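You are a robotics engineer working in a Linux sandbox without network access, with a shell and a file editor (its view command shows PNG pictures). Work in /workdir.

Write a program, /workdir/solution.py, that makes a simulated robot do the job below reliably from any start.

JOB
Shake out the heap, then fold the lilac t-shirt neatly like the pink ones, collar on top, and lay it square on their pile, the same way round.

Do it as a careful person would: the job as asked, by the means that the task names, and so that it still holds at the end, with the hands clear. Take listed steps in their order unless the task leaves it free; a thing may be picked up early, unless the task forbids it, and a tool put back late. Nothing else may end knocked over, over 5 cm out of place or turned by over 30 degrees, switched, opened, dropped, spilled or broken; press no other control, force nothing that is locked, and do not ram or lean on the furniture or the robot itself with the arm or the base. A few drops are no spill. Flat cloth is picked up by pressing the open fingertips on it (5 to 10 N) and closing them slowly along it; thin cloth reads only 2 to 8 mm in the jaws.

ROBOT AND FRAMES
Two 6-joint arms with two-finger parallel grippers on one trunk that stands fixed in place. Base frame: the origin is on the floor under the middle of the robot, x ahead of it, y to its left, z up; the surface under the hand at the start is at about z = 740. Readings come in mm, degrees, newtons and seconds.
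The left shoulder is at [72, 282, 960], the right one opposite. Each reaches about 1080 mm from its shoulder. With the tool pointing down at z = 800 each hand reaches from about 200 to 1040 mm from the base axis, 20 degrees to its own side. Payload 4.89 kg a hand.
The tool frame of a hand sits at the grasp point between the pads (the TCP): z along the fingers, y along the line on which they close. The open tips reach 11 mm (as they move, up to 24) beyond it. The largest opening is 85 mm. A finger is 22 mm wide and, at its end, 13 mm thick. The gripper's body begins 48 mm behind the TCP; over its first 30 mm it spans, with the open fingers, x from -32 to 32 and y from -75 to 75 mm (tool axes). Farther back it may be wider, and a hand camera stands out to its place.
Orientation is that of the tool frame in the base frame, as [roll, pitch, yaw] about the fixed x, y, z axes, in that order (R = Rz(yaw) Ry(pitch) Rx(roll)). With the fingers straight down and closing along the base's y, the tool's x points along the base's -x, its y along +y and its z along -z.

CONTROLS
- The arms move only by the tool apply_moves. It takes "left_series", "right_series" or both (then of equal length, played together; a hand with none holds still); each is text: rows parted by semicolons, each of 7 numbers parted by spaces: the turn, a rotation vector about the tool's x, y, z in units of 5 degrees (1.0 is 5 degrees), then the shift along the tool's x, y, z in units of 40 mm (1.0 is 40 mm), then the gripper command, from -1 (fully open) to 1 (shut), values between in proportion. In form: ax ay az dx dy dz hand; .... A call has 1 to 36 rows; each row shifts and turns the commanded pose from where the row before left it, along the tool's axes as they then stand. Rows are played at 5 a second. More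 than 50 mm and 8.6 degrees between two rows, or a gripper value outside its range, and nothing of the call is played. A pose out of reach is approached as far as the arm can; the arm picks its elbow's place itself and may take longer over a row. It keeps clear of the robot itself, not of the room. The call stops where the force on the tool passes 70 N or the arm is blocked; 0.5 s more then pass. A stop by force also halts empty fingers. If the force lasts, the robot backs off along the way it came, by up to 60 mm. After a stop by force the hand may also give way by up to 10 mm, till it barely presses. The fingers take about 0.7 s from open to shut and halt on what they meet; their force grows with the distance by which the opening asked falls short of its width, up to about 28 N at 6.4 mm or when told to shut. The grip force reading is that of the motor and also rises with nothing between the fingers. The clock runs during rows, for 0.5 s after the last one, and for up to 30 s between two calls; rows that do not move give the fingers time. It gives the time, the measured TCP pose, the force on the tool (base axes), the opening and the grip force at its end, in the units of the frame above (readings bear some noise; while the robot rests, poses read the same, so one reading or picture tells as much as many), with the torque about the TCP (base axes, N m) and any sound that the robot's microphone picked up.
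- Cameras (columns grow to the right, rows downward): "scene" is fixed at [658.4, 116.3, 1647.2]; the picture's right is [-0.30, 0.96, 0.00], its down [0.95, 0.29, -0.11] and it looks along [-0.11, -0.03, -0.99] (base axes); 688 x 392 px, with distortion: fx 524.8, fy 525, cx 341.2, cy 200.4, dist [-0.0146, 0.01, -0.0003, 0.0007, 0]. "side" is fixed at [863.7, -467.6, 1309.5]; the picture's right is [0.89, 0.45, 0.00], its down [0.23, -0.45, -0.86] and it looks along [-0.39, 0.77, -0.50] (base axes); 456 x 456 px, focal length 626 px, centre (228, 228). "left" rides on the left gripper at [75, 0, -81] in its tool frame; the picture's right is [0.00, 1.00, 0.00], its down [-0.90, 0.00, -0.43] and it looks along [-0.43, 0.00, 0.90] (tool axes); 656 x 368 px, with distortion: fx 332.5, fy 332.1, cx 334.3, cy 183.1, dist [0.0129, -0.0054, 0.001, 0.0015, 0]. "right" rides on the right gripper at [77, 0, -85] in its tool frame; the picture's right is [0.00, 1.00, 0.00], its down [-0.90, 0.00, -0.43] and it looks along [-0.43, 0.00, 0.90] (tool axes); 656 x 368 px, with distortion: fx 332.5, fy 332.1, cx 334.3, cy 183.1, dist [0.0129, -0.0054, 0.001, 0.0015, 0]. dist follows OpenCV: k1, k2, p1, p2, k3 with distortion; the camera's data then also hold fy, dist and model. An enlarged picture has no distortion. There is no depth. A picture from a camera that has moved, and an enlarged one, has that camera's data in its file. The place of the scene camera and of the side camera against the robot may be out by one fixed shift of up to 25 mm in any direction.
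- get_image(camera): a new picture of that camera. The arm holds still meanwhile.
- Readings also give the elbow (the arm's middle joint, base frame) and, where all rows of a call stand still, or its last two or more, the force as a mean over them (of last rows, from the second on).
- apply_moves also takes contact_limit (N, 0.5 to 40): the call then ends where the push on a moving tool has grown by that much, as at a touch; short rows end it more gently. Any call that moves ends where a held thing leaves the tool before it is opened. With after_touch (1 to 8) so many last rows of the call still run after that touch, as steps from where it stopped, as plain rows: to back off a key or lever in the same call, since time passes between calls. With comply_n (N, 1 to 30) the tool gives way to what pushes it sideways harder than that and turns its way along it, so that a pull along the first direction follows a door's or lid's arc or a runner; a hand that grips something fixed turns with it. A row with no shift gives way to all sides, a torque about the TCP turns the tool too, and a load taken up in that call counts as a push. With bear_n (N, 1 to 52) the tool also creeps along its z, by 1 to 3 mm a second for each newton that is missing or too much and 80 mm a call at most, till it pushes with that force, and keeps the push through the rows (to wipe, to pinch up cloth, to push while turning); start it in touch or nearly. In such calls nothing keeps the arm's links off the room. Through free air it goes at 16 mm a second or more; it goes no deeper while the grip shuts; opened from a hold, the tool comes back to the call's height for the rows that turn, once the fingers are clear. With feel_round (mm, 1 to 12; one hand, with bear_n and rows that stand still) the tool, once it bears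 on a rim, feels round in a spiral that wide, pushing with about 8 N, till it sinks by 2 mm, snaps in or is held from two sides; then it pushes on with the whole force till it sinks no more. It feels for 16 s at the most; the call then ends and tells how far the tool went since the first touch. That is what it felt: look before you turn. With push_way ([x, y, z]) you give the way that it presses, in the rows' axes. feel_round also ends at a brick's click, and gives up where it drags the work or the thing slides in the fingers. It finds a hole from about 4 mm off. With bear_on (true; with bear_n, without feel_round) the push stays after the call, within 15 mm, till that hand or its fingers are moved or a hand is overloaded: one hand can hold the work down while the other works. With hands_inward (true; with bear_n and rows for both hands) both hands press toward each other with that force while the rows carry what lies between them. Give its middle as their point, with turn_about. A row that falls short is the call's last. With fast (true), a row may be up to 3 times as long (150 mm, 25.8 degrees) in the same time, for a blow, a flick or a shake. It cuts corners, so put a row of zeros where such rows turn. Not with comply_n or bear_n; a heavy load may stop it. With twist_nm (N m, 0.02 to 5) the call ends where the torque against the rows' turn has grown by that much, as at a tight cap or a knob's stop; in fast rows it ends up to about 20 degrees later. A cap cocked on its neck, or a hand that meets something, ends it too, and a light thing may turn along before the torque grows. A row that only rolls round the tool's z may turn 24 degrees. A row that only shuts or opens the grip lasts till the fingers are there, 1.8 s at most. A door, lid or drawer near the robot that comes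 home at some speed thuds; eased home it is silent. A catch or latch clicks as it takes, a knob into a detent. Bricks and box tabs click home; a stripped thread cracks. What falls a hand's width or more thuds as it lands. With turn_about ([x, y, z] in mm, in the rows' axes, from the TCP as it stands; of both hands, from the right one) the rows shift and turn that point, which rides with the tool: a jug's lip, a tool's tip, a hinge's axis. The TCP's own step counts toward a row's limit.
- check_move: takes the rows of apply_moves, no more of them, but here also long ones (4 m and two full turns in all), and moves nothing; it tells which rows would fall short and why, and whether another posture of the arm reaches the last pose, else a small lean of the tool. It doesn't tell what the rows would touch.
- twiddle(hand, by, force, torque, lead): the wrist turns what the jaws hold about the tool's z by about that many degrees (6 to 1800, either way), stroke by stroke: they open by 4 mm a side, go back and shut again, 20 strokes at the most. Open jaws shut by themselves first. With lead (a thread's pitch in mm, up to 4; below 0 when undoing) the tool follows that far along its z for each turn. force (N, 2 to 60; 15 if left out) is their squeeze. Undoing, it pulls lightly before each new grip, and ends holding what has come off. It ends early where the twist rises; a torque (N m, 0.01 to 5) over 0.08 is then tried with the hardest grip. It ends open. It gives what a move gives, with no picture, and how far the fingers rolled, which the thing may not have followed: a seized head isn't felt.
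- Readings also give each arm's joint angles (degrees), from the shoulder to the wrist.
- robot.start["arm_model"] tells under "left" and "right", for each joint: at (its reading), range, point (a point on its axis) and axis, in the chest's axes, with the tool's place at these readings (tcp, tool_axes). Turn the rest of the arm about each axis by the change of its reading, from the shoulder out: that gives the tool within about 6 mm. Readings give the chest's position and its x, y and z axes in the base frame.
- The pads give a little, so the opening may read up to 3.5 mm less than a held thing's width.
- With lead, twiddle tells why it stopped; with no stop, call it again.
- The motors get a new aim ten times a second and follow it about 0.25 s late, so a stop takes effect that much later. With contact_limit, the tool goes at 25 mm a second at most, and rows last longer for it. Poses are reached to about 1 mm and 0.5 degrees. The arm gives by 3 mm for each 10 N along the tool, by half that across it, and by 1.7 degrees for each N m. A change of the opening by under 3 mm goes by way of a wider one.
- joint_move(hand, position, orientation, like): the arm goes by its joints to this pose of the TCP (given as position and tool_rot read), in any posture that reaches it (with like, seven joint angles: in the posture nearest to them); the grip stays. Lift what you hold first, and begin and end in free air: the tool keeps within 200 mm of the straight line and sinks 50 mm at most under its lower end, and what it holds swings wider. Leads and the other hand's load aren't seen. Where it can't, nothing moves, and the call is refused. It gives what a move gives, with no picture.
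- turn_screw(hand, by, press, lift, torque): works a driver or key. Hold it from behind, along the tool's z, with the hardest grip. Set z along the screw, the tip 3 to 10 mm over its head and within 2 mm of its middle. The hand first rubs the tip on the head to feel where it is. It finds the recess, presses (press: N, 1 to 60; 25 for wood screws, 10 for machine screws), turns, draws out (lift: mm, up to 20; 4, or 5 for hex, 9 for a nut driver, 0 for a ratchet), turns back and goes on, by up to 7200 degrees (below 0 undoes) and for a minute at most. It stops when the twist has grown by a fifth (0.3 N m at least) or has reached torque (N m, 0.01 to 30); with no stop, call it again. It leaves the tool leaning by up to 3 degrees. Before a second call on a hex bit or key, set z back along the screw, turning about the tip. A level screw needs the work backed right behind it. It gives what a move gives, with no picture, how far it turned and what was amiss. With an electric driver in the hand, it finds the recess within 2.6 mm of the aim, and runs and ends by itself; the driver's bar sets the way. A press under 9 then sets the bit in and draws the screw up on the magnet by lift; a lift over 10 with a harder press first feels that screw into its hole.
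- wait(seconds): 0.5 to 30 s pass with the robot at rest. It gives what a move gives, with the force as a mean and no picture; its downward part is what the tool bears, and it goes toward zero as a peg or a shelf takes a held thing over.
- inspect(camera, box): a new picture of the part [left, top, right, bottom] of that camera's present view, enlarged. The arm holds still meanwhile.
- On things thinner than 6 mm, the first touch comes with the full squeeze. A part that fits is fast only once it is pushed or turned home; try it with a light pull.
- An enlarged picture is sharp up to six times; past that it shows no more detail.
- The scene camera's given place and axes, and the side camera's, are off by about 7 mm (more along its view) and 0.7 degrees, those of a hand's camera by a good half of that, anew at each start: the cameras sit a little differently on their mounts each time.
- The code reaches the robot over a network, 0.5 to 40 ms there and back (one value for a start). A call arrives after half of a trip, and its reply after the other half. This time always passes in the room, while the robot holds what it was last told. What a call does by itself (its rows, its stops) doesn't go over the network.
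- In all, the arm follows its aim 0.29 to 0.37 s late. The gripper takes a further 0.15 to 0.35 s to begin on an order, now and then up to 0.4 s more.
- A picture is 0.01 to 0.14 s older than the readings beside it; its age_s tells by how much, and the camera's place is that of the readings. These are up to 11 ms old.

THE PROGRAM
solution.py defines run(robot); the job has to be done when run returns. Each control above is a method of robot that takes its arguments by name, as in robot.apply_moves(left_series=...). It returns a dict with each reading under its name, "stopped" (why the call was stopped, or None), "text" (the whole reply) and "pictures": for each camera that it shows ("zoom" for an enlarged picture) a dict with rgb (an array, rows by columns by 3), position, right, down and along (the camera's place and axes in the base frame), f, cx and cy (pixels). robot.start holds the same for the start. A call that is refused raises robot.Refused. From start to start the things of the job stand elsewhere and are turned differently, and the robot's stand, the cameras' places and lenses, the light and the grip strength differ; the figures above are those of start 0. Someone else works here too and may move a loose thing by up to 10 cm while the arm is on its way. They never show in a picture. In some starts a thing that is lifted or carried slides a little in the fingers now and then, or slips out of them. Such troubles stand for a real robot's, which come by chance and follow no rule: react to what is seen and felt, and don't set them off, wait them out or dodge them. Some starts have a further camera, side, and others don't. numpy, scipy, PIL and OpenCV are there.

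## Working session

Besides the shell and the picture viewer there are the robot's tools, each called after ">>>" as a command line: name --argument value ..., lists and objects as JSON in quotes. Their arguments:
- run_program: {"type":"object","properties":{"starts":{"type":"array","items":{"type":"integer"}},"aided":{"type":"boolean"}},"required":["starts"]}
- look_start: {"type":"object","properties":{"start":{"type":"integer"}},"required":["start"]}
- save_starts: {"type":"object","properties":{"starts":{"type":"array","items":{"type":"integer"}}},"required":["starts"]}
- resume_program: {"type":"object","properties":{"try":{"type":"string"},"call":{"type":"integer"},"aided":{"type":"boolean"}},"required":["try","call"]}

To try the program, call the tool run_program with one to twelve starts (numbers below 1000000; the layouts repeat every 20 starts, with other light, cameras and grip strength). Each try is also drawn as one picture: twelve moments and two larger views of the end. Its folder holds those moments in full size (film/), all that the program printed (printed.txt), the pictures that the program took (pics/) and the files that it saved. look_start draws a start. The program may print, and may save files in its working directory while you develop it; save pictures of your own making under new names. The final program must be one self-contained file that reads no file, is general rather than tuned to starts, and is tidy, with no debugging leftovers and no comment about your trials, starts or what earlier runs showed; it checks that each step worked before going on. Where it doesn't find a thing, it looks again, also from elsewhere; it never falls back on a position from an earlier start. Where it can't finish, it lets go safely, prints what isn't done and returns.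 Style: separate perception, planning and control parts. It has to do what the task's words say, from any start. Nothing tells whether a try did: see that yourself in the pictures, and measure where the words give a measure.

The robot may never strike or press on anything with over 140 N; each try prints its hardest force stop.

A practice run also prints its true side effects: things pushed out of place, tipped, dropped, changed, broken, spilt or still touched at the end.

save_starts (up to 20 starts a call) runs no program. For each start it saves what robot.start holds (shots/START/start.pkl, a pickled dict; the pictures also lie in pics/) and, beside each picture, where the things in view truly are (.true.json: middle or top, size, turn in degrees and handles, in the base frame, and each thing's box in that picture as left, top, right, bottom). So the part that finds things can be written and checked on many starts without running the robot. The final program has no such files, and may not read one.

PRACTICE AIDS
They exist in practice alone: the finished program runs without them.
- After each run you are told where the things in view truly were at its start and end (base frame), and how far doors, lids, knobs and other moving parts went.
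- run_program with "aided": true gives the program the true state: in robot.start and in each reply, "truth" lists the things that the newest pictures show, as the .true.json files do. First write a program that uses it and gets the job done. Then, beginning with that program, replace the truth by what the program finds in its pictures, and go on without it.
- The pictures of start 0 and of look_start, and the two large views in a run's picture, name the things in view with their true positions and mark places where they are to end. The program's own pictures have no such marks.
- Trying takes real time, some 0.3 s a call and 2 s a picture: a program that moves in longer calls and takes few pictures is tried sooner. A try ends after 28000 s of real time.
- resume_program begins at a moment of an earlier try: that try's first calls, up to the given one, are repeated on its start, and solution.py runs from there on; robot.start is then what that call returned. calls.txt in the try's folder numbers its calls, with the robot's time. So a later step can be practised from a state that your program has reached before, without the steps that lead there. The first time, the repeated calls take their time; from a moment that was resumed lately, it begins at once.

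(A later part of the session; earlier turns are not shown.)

>>> run_program --starts '[7012,7113,7214,7315,7416,7517,7618,7719,7800,7906,8008,8111]'

```text
start 7012: the program ran to its end; ended at 10 s after 16 calls; force stops 0; side effects: none; picture: runs/014_start7012/film.png
truly, at the start (base frame, mm): lilac t-shirt middle [638.0, 116.0, 772.0]; white laundry basket middle [785.0, 409.0, 790.0], turned 180.0 degrees; folded pink t-shirt middle [626.0, -347.0, 771.0], turned -95.0 degrees; folded pink t-shirt middle [635.0, -348.0, 750.0], turned -97.0 degrees
truly, at the end (base frame, mm): lilac t-shirt middle [638.0, 116.0, 772.0]
wall 0.10/0.02 edge 401.0 wall 590.0 pile [623, -349] -98 basket [781, 411, 230, 318] heap [646, 110] 32516.0 t 10

start 7113: the program ran to its end; ended at 10 s after 16 calls; force stops 0; side effects: none; picture: runs/014_start7113/film.png
truly, at the start (base frame, mm): lilac t-shirt middle [625.0, 94.0, 770.0]; folded pink t-shirt middle [615.0, -298.0, 771.0], turned -63.0 degrees; folded pink t-shirt middle [622.0, -290.0, 750.0], turned -66.0 degrees
truly, at the end (base frame, mm): lilac t-shirt middle [625.0, 94.0, 770.0]
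wall 0.10/0.03 edge 399.0 wall 590.0 pile [609, -294] -65 basket [805, 451, 244, 327] heap [629, 94] 31328.0 t 10

start 7214: the program ran to its end; ended at 11 s after 16 calls; force stops 0; side effects: none; picture: runs/014_start7214/film.png
truly, at the start (base frame, mm): lilac t-shirt middle [575.0, 206.0, 770.0]; white laundry basket middle [727.0, 527.0, 790.0], turned 171.0 degrees; folded pink t-shirt middle [628.0, -253.0, 771.0], turned -88.0 degrees; folded pink t-shirt middle [637.0, -248.0, 750.0], turned -90.0 degrees
truly, at the end (base frame, mm): lilac t-shirt middle [575.0, 206.0, 770.0]
wall 0.16/0.03 edge 344.0 wall 690.0 pile [616, -252] -89 basket [719, 540, 261, 310] heap [577, 215] 30580.0 t 10

start 7315: the program ran to its end; ended at 10 s after 16 calls; force stops 0; side effects: none; picture: runs/014_start7315/film.png
truly, at the start (base frame, mm): lilac t-shirt middle [713.0, 112.0, 772.0]; folded pink t-shirt middle [674.0, -329.0, 771.0], turned -88.0 degrees; folded pink t-shirt middle [682.0, -324.0, 750.0], turned -91.0 degrees
truly, at the end (base frame, mm): lilac t-shirt middle [713.0, 112.0, 772.0]
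wall 0.13/0.02 edge 497.0 wall 586.0 pile [669, -328] -91 basket [930, 405, 334, 229] heap [722, 114] 30120.0 t 10

start 7416: the program ran to its end; ended at 10 s after 16 calls; force stops 0; side effects: none; picture: runs/014_start7416/film.png
truly, at the start (base frame, mm): lilac t-shirt middle [692.0, 137.0, 772.0]; folded pink t-shirt middle [674.0, -252.0, 771.0], turned -82.0 degrees; folded pink t-shirt middle [686.0, -241.0, 750.0], turned -85.0 degrees
truly, at the end (base frame, mm): lilac t-shirt middle [692.0, 137.0, 772.0]
wall 0.15/0.02 edge 449.0 wall 642.0 pile [665, -252] -84 basket [887, 430, 337, 233] heap [692, 142] 33364.0 t 10

start 7517: the program ran to its end; ended at 10 s after 16 calls; force stops 0; side effects: none; picture: runs/014_start7517/film.png
truly, at the start (base frame, mm): lilac t-shirt middle [609.0, 102.0, 772.0]; folded pink t-shirt middle [620.0, -298.0, 771.0], turned -88.0 degrees; white laundry basket middle [884.0, 407.0, 790.0], turned 177.0 degrees; folded pink t-shirt middle [629.0, -293.0, 750.0], turned -91.0 degrees
truly, at the end (base frame, mm): lilac t-shirt middle [609.0, 102.0, 772.0]
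wall 0.11/0.02 edge 396.0 wall 576.0 pile [612, -301] -91 basket [858, 397, 225, 327] heap [617, 100] 29548.0 t 10

start 7618: the program ran to its end; ended at 10 s after 16 calls; force stops 0; side effects: none; picture: runs/014_start7618/film.png
truly, at the start (base frame, mm): lilac t-shirt middle [642.0, 137.0, 772.0]; folded pink t-shirt middle [632.0, -275.0, 771.0], turned -87.0 degrees; folded pink t-shirt middle [642.0, -269.0, 750.0], turned -90.0 degrees; white laundry basket middle [876.0, 474.0, 790.0], turned 172.0 degrees
truly, at the end (base frame, mm): lilac t-shirt middle [642.0, 137.0, 772.0]
wall 0.15/0.02 edge 398.0 wall 638.0 pile [631, -280] -88 basket [856, 472, 234, 326] heap [643, 138] 33148.0 t 10

start 7719: the program ran to its end; ended at 9 s after 16 calls; force stops 0; side effects: none; picture: runs/014_start7719/film.png
truly, at the start (base frame, mm): lilac t-shirt middle [673.0, 154.0, 770.0]; folded pink t-shirt middle [691.0, -235.0, 771.0], turned -92.0 degrees; folded pink t-shirt middle [700.0, -234.0, 750.0], turned -94.0 degrees; white laundry basket middle [913.0, 486.0, 790.0], turned 171.0 degrees
truly, at the end (base frame, mm): lilac t-shirt middle [673.0, 154.0, 770.0]
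wall 0.13/0.02 edge 453.0 wall 634.0 pile [690, -237] -94 basket [908, 476, 222, 325] heap [684, 158] 30980.0 t 9

start 7800: the program ran to its end; ended at 10 s after 16 calls; force stops 0; side effects: none; picture: runs/014_start7800/film.png
truly, at the start (base frame, mm): lilac t-shirt middle [716.0, 115.0, 772.0]; folded pink t-shirt middle [703.0, -290.0, 771.0], turned -96.0 degrees; folded pink t-shirt middle [712.0, -292.0, 750.0], turned -98.0 degrees
truly, at the end (base frame, mm): lilac t-shirt middle [716.0, 115.0, 772.0]
wall 0.15/0.01 edge 499.0 wall 580.0 pile [697, -294] -99 basket [885, 438, 255, 313] heap [727, 110] 30464.0 t 10

start 7906: the program ran to its end; ended at 10 s after 16 calls; force stops 0; side effects: none; picture: runs/014_start7906/film.png
truly, at the start (base frame, mm): lilac t-shirt middle [674.0, 95.0, 770.0]; folded pink t-shirt middle [688.0, -320.0, 771.0], turned -85.0 degrees; folded pink t-shirt middle [701.0, -311.0, 750.0], turned -88.0 degrees; white laundry basket middle [850.0, 428.0, 790.0], turned -169.0 degrees
truly, at the end (base frame, mm): lilac t-shirt middle [674.0, 95.0, 770.0]
wall 0.11/0.03 edge 449.0 wall 598.0 pile [684, -317] -87 basket [839, 431, 330, 235] heap [676, 96] 31200.0 t 10

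start 8008: the program ran to its end; ended at 9 s after 16 calls; force stops 0; side effects: none; picture: runs/014_start8008/film.png
truly, at the start (base frame, mm): lilac t-shirt middle [747.0, 149.0, 772.0]; folded pink t-shirt middle [750.0, -311.0, 771.0], turned -85.0 degrees; folded pink t-shirt middle [763.0, -303.0, 750.0], turned -88.0 degrees
truly, at the end (base frame, mm): lilac t-shirt middle [747.0, 149.0, 772.0]
wall 0.16/0.02 edge 494.0 wall 642.0 pile [740, -312] -88 basket [899, 451, 331, 233] heap [743, 149] 33596.0 t 9

start 8111: the program ran to its end; ended at 10 s after 16 calls; force stops 0; side effects: none; picture: runs/014_start8111/film.png
truly, at the start (base frame, mm): lilac t-shirt middle [522.0, 204.0, 770.0]; folded pink t-shirt middle [496.0, -193.0, 771.0], turned -65.0 degrees; white laundry basket middle [738.0, 486.0, 790.0], turned -166.0 degrees; folded pink t-shirt middle [503.0, -185.0, 750.0], turned -68.0 degrees
truly, at the end (base frame, mm): lilac t-shirt middle [522.0, 204.0, 770.0]
wall 0.18/0.02 edge 296.0 wall 688.0 pile [490, -196] -67 basket [723, 482, 321, 226] heap [524, 209] 30312.0 t 10
```

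```bash
cd /workdir && ls && cat build.sh && wc -l src/*.py dev/wrap.py dev/debug.py
```

```text
build.sh
dev
pics
runs
shots
solution.py
src
start0
tmp
#!/bin/sh
# usage: build.sh [dev files...]
cd /workdir; cat src/*.py "$@" > solution.py; python3 -c "import ast;ast.parse(open('solution.py').read())" && wc -l solution.py
  147 src/a_head.py
  208 src/b_see.py
  231 src/c_shirt.py
   67 src/c_shirt2.py
  280 src/d_plan.py
  193 src/d_plan2.py
  157 src/e_control.py
  323 src/f_job.py
   67 dev/wrap.py
   32 dev/debug.py
 1705 total
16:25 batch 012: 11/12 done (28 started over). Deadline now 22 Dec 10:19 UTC
```

```bash
cd /workdir && cat src/a_head.py src/f_job.py
```

```text
"""Shake out the lilac t-shirt, fold it like the pink ones and lay it on their pile.

Lengths are in mm and angles in degrees, in the robot's base frame.
Parts: geometry, perception, planning, control, and the job itself.
"""
import itertools
import re
from dataclasses import dataclass, field, replace

import cv2
import numpy as np
from scipy import ndimage
from scipy.spatial.transform import Rotation

HANDS = ("left", "right")
OTHER = {"left": "right", "right": "left"}
OUTWARD = {"left": 1.0, "right": -1.0}
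UP = np.array([0.0, 0.0, 1.0])
TABLE_Z = 740.0
FULL_OPENING = 85.0
TIP = 24.0


class Trouble(Exception):
    """A step did not work; the job may look again and go on."""


class Unreachable(Trouble):
    """No way was found for the arms; nothing has moved."""


# --------------------------------------------------------------------------
# Geometry
# --------------------------------------------------------------------------

def unit(v):
    v = np.asarray(v, float)
    return v / max(np.linalg.norm(v), 1e-9)


def heading(v):
    return float(np.degrees(np.arctan2(v[1], v[0])))


def direction(angle):
    return np.array([np.cos(np.radians(angle)), np.sin(np.radians(angle))])


def left_of(v):
    return np.array([-v[1], v[0]])


def wrap(angle, period=360.0):
    return (angle + period / 2) % period - period / 2


def at(xy, height):
    """The point at this height over the table."""
    return np.array([xy[0], xy[1], TABLE_Z + height])


def distance(a, b):
    return float(np.linalg.norm(np.asarray(a, float) - b))


def tool_rotation(yaw, lean):
    """Fingers down, turned by yaw, then leaning by the level vector lean (degrees)."""
    yaw, lean = np.atleast_1d(yaw), np.atleast_2d(lean)
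    tilt = np.radians(np.c_[lean[:, 1], -lean[:, 0], np.zeros(len(lean))])
    spin = np.radians(np.c_[np.zeros((len(yaw), 2)), yaw])
    return Rotation.from_rotvec(tilt) * Rotation.from_rotvec(spin) * Rotation.from_rotvec([0, np.pi, 0])


def yaw_and_lean(rotation):
    fingers = rotation.apply(UP)
    lean = unit(fingers[:2]) * np.degrees(np.arccos(np.clip(-fingers[2], -1, 1)))
    spin = tool_rotation(0.0, lean)[0].inv() * rotation
    return -float(np.degrees(spin.as_rotvec()[2])), lean


@dataclass
class Frame:
    """A place and a heading on the table. Its coordinates are along the heading and to the left of it."""
    centre: np.ndarray
    angle: float

    def axes(self):
        along = direction(self.angle)
        return np.array([along, left_of(along)])

    def local(self, xy):
        return (np.asarray(xy, float)[..., :2] - self.centre) @ self.axes().T

    def world(self, local):
        return self.centre + np.asarray(local, float) @ self.axes()

    def point(self, along, across):
        return self.world([along, across])


@dataclass
class Box(Frame):
    """An upright box on the table; its length runs along the angle."""
    length: float
    width: float
    height: float

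    def level_gap(self, xy):
        out = np.abs(self.local(xy)) - [self.length / 2, self.width / 2]
        return np.linalg.norm(np.maximum(out, 0), axis=-1) + np.minimum(out.max(-1), 0)

    def gap(self, points):
        side, above = self.level_gap(points), points[..., 2] - TABLE_Z - self.height
        return np.hypot(np.maximum(side, 0), np.maximum(above, 0)) + np.minimum(np.maximum(side, above), 0)


@dataclass
class Room:
    """The table's near edge, the wall on its left, and what stands on it."""
    edge: float = 300.0
    wall: float = 580.0
    pile: Box = None
    basket: Box = None

    def boxes(self):
        return [box for box in (self.pile, self.basket) if box is not None]

    def update(self, pile, basket):
        """Takes new sightings that have the known size; true where something has been moved."""
        def alike(old, new):
            return old and new and distance(sorted([old.length, old.width]), sorted([new.length, new.width])) < 22
        moved = any(alike(old, new) and distance(old.centre, new.centre) > 20
                    for old, new in ((self.pile, pile), (self.basket, basket)))
        self.pile = pile if alike(self.pile, pile) else self.pile
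        self.basket = basket if moved and alike(self.basket, basket) else self.basket
        return moved

    def free(self, xy):
        """How far these places on the table are from anything in the way."""
        xy = np.asarray(xy, float)
        gaps = [xy[..., 0] - self.edge, self.wall - xy[..., 1]]
        return np.min(gaps + [box.level_gap(xy) for box in self.boxes()], axis=0)

    def surface(self, xy):
        """The height of what cloth lies on at this place."""
        return self.pile.height if self.pile.level_gap(xy) < 20 else 0.0



# --------------------------------------------------------------------------
# The job
# --------------------------------------------------------------------------

@dataclass
class Lay:
    """What is known of how the shirt was last laid down."""
    kind: str = "heap"
    ends: dict = field(default_factory=dict)
    by_corner: bool = False


class Job:
    """Round by round: looks, checks that the last step worked, and takes the next one or starts over."""
    MAX_ROUNDS = 60
    STAGES = ("shaken out flat", "folded on one side", "folded on both sides", "folded in half", "laid on the pile")

    def __init__(self, robot):
        self.room = Room()
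        self.planner = Planner(robot.start, self.room)
        self.hands = Hands(robot, self.planner)
        self.lane = self.frame = None
        self.lay = Lay()
        self.stage = self.misses = self.two_handed = self.corrections = 0
        self.aim = np.zeros(2)

    # Looking

    def look_from(self, **poses):
        now = self.hands.poses()
        self.hands.move({side: [now[side].raised(max(TABLE_Z + 150 - now[side].tip[2], 0), freedom="any"),
                                replace(pose, freedom="none")] for side, pose in poses.items()}, step=120)
        return [self.hands.look(side) for side in poses]

    def find_table(self):
        views = []
        for x in (490, 600, 420, 680):
            views += self.look_from(left=vantage((x, 280), 440, -20, 10), right=vantage((x + 50, -20), 390, -30))
            edge = find_edge(views)
            wall = edge and find_wall(views, edge)
            if wall:
                self.room.edge, self.room.wall = edge, wall
                return views
        raise Trouble("the table's edge and the wall were not found")

    def survey(self):
        room = self.room
        views = self.find_table()
        for shift in ((0, 0), (130, 0), (0, -130), (0, 130), (-90, 0)):
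            views += self.look_from(left=vantage((room.edge + 150 + shift[0], room.wall - 270), 460),
                                    right=vantage(np.add((room.edge + 130, room.wall - 900), shift), 420))
            room.basket = room.basket or find_basket(views, room)
            room.pile = find_pile(views[-1:]) or self.look_for_pile(pink_patch(views)[0])
            if room.pile:
                self.lane = choose_lane(room)
                return
        raise Trouble("the pink pile was not found")

    def look_for_pile(self, pink):
        if area(pink) > 3000:
            return find_pile(self.look_from(right=vantage(places(pink).mean(0) - [100, 0], 420)))
        return None

    def look_round(self):
        """Views of the basket and the pile; notes where either has been moved."""
        room = self.room
        views = self.look_from(left=vantage((room.edge + 150, room.wall - 270), 460),
                               right=vantage(room.pile.centre - [100, 0], 420))
        pile, basket = find_pile(views[1:]), find_basket(views, room)
        if room.update(pile, basket):
            self.lane = choose_lane(room)
        return views

    def overview(self):
        """The shirt's outline; where it is not wholly in sight, from more places."""
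        height = (6.0, 7.0, 10.0, 18.0)[self.stage]
        spare = self.look_round()
        x, y = max(self.room.edge + 80, 420), self.lane.point(200, 0)[1]
        views = []
        for ahead in (0, 170):
            views += self.look_from(**{side: vantage((x + ahead, y + 135 * OUTWARD[side]), 490 - ahead / 2, -3)
                                       for side in HANDS})
            if wholly_seen(views, height):
                break
            views += spare
            spare = []
        return Silhouette(views, height)

    # Taking hold

    def rest_pose(self, side):
        y = self.room.wall - 260 if side == "left" else -420
        return Pose(at((self.room.edge + 20, y), 440), 20 * OUTWARD[side], opening=FULL_OPENING)

    def take(self, choices, afterwards):
        """Pinches the cloth at the best of the choices; returns the hands' poses and that choice."""
        idle = {side: self.rest_pose(side) for side in HANDS}
        poses, grips = self.planner.choose_grips(choices, idle, afterwards)
        self.hands.move({side: [poses[side].raised(150, freedom="any"), poses[side].raised(60)] if side in poses
                         else [idle[side]] * 2 for side in HANDS}, step=110)
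        force = max(grip.force for grip in grips.values()) + min(self.misses, 2)
        self.misses += 1
        self.hands.pinch(poses, min(force, 10), {side: closing_slide(pose, grips[side]) for side, pose in poses.items()})
        self.misses = 0
        return {side: self.hands.pose(side) for side in poses}, grips

    def tip_grip(self, shape, tip):
        return tip_grip(shape, self.room, tip, 15 + 8 * min(self.misses, 3))

    def put_down(self, sides, kind, **known):
        self.lay = Lay(kind, {side: self.hands.pose(side).tip[:2] for side in sides}, **known)
        self.two_handed = self.two_handed + 1 if len(sides) == 2 else 0
        self.hands.release(sides)

    def let_go(self):
        """Lowers whatever the hands hold onto the table and opens them."""
        sides = [side for side in HANDS if self.hands.holds(side)]
        now = self.hands.poses()
        try:
            if any(now[side].tip[2] > TABLE_Z + 130 for side in sides):
                spots = {side: self.lane.point(200, 150 * OUTWARD[side] * (len(sides) - 1)) for side in sides}
                self.hands.move({side: [held(now[side], spots[side], max(now[side].tip[2] - TABLE_Z - 100, 150)),
                                        held(now[side], spots[side], 70)] if side in sides
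                                 else [now[side].raised(30, freedom="any"), self.rest_pose(side)] for side in HANDS})
        except Trouble as trouble:
            print(f"Letting go where the hands are: {trouble}.")
        try:
            self.hands.release([side for side in HANDS if now[side].opening == 0])
        except Trouble as trouble:
            print(f"The hands did not draw back: {trouble}.")

    # Shaking the shirt out

    def hang_by_one(self, shape, tip, by_corner):
        """Shakes the shirt out by one place, so that a corner drops lowest, and trails it over the table."""
        def ways(poses):
            return [eased(part, self.planner.arms) for part in hang_by_one(poses["left"], self.room)]
        poses, _ = self.take([{"left": self.tip_grip(shape, tip)}], lambda poses, _: joined(*ways(poses)))
        self.lay = Lay()
        up, down = ways(poses)
        self.hands.carry(up, 100)
        self.hands.shake(["left"], [0, 0, -90])
        self.hands.carry(down, 70)
        self.put_down(["left"], "one", by_corner=by_corner)

    def hang_by_two(self, shape, tips, kind, drop=355.0, either_way=True):
        """Shakes the shirt out by two places, the first in the left hand, and lays its lower part flat."""
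        grips = [self.tip_grip(shape, tip) for tip in tips]

        def up(poses):
            return eased(hang_by_two(poses, self.lane, drop), self.planner.arms)

        def down(poses):
            return eased(trail_lengthwise(poses, self.lane, self.room, drop), self.planner.arms)
        poses, _ = self.take(hand_orders(grips)[:1 + either_way], lambda poses, _: joined(up(poses), down(ends_of(up(poses)))))
        self.lay = Lay()
        self.hands.carry(up(poses), 100)
        self.hands.stretch(540, 2.5)
        self.hands.shake(HANDS, [0, 0, -70])
        self.hands.carry(down(self.hands.poses()), 70)
        self.put_down(HANDS, kind)

    def hang_by_hem(self, frame, corners, swapped, leeway):
        """Shakes the shirt out by the hem's corners and lays it in the lane, collar towards the robot."""
        grips = []
        for corner, side in zip(corners, SIDES):
            xy = corner + mirrored(HEM_GRIP - HEM + 2 - 5 * self.misses, side) @ frame.axes()
            grips.append(Grip(np.maximum(xy, [self.room.edge + 16, -np.inf]), frame.angle - 90 * side, leeway,
                              self.room.surface(xy)))

        def way(poses, _):
            up = hang_by_hem(poses, self.lane)
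            return joined(up, trail_by_hem(ends_of(up), self.lane))
        poses, _ = self.take([hand_orders(grips)[swapped]], way)
        self.lay = Lay()
        self.hands.carry(hang_by_hem(poses, self.lane), 100)
        self.hands.stretch(335, 2.0)
        self.hands.shake(HANDS, [0, 0, -50])
        self.hands.carry(trail_by_hem(self.hands.poses(), self.lane), 60)
        self.put_down(HANDS, "hem")

    def lifts_by_landmarks(self, shape, frame):
        """Holding one end flattens the other, so the ends take turns, each in the hands that bring the face down."""
        corners, sleeves = hem_corners(shape, frame), sleeve_tips(shape, frame)
        face_up = shows_print(shape, frame)
        hem_gap, sleeve_gap = shortfall(frame, corners, HEM), shortfall(frame, sleeves, CUFF_TOP)
        drop = HEM[0] + 5 - max(frame.local(sleeves)[:, 0].mean(), 60)
        hem_is_better = hem_gap < max(sleeve_gap, 70) and not (face_up and sleeve_gap < 200)
        hem_next = {"hem": False, "sleeves": True}.get(self.lay.kind, hem_is_better)
        for swapped in (face_up, not face_up):
            by_hem = [(self.hang_by_hem, frame, corners, swapped, leeway) for leeway in (30.0, 90.0) if hem_gap < 300]
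            by_sleeves = [(self.hang_by_two, shape, sleeves[::-1] if swapped else sleeves, "sleeves", drop, False)]
            yield from by_hem + by_sleeves if hem_next else by_sleeves + by_hem

    def lifts(self, shape, frame):
        """The ways to lift the shirt next, the most promising first."""
        lay = self.lay
        if self.misses < 3:
            if (frame or lay.kind == "hem") and self.two_handed < 8:
                yield from self.lifts_by_landmarks(shape, frame or self.lane)
            if lay.kind in ("two", "sleeves") and self.two_handed < 4:
                yield self.hang_by_two, shape, find_free_edge(shape, lay.ends), "two", 400.0
            if lay.kind == "one":
                top = lay.ends["left"]
                tail = shape.rim[np.linalg.norm(shape.rim - top, axis=1).argmax()]
                if lay.by_corner and distance(top, tail) > 380:
                    yield self.hang_by_two, shape, [shape.extreme(top - shape.middle, top, 50), tail], "two"
                yield self.hang_by_one, shape, tail, True
        tips = outliers(shape, self.room, lay.ends.values())
        skip = max(self.misses - 2, 0) % len(tips)
        for tip in tips[skip:] + tips[:skip]:
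            yield self.hang_by_one, shape, tip, shape.area > 100000

    def first_in_reach(self, steps):
        """Takes the first of the steps for which the arms find a way."""
        for step, *details in steps:
            try:
                return step(*details)
            except Unreachable:
                if any(self.hands.holds(side) for side in HANDS):
                    raise
        raise Unreachable("the arms cannot get at the shirt")

    # Folding and placing

    def fold(self, moves):
        """Each move is a grip, and the place and height to which the cloth that it holds is turned over."""
        def way(poses, chosen):
            return {side: fold_arc(poses[side], grip.xy, end, landing)
                    for side in HANDS for grip, end, landing in moves if grip is chosen[side]}
        self.hands.carry(way(*self.take(hand_orders([move[0] for move in moves]), way)), 40)
        self.put_down(HANDS, "fold")

    def place(self, shape, grips):
        length = 2 * distance(bundle_middle(shape, self.frame), self.frame.centre)
        target = Frame(self.room.pile.centre + self.aim, self.room.pile.angle)

        def ways(poses):
            return lay_on_pile(poses, self.frame, length, target)
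        poses, _ = self.take([dict(zip(HANDS, sorted(grips, key=lambda grip: -grip.xy[1])))],
                             lambda poses, _: joined(*ways(poses)))
        up, down = ways(poses)
        self.hands.carry(up, 60)
        self.hands.carry(down, 40)
        self.put_down(HANDS, "pile")

    def advance(self, shape):
        """The next fold or the placing; the outer fingers come down on the cloth where there is no room beside it."""
        def step(beyond):
            if self.stage < 2:
                return self.fold, side_fold(shape, self.frame, SIDES[self.stage], beyond)
            if self.stage == 2:
                return self.fold, half_fold(shape, self.frame, beyond)
            return self.place, shape, bundle_grips(shape, self.frame, self.room, beyond + 2)
        self.first_in_reach(step(beyond - 4 * self.misses) for beyond in (6, -8, -20))
        self.stage = min(self.stage + 1, 4)

    def start_over(self, reason):
        print(f"Starting over: {reason}.")
        self.stage, self.lay, self.corrections, self.aim = 0, Lay(), 0, np.zeros(2)

    def settle(self):
        """Whether the shirt lies neatly and square on the pile; if it is neat but not square, it is laid again."""
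        pile, height = self.room.pile, PILE_HEIGHT + 16
        views = self.look_from(left=self.rest_pose("left"), right=vantage(pile.centre - [60, 0], 400))[1:]
        moved = pile_shift(views, pile)
        pile.centre = pile.centre + moved
        shape = Silhouette(views, height) if wholly_seen(views, height) and self.corrections < 4 else None
        self.frame = shape and check_bundle(shape, Frame(shape.middle + 120 * direction(pile.angle), pile.angle + 180), 8)
        if not self.frame or not shows_print(shape, self.frame):
            self.start_over("the shirt did not come down neatly")
            return False
        off, skew = bundle_middle(shape, self.frame) - pile.point(6, 0), wrap(self.frame.angle + 180 - pile.angle)
        if max(np.abs(pile.axes() @ off).max() / 25, abs(skew) / 9) < 1 + 0.25 * self.corrections:
            return True
        self.corrections += 1
        self.aim = np.clip(self.aim - 0.5 * (off + moved), -20, 20)
        self.advance(shape)
        return False

    def take_round(self):
        """One look and one step; true once the job is done."""
        if self.stage == 4:
            return self.settle()
        shape = self.overview()
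        found = find_shirt(shape) if self.stage == 0 else None
        if self.stage == 0:
            self.frame = found and check_flat(shape, found, self.lane)
        else:
            self.frame = (check_first_side, check_second_side, check_bundle)[self.stage - 1](shape, self.frame)
        if self.frame and self.misses < 4:
            try:
                self.advance(shape)
                return False
            except Unreachable:
                if any(self.hands.holds(side) for side in HANDS):
                    raise
        if self.stage > 0:
            self.start_over(f"the shirt is not neatly {self.STAGES[self.stage]}")
        self.first_in_reach(self.lifts(shape, found))
        return False

    def run(self):
        try:
            self.survey()
        except Trouble as trouble:
            print(f"Not done: {trouble}; the shirt is still in its heap.")
            return
        for _ in range(self.MAX_ROUNDS):
            try:
                if self.take_round():
                    print("Done: the lilac shirt lies folded on the pile.")
                    return
            except Trouble as trouble:
                print(f"Trying again: {trouble}.")
                self.let_go()
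        print(f"Not done: the shirt is not neatly {', nor '.join(self.STAGES[self.stage:])}.")


def run(robot):
    Job(robot).run()
```

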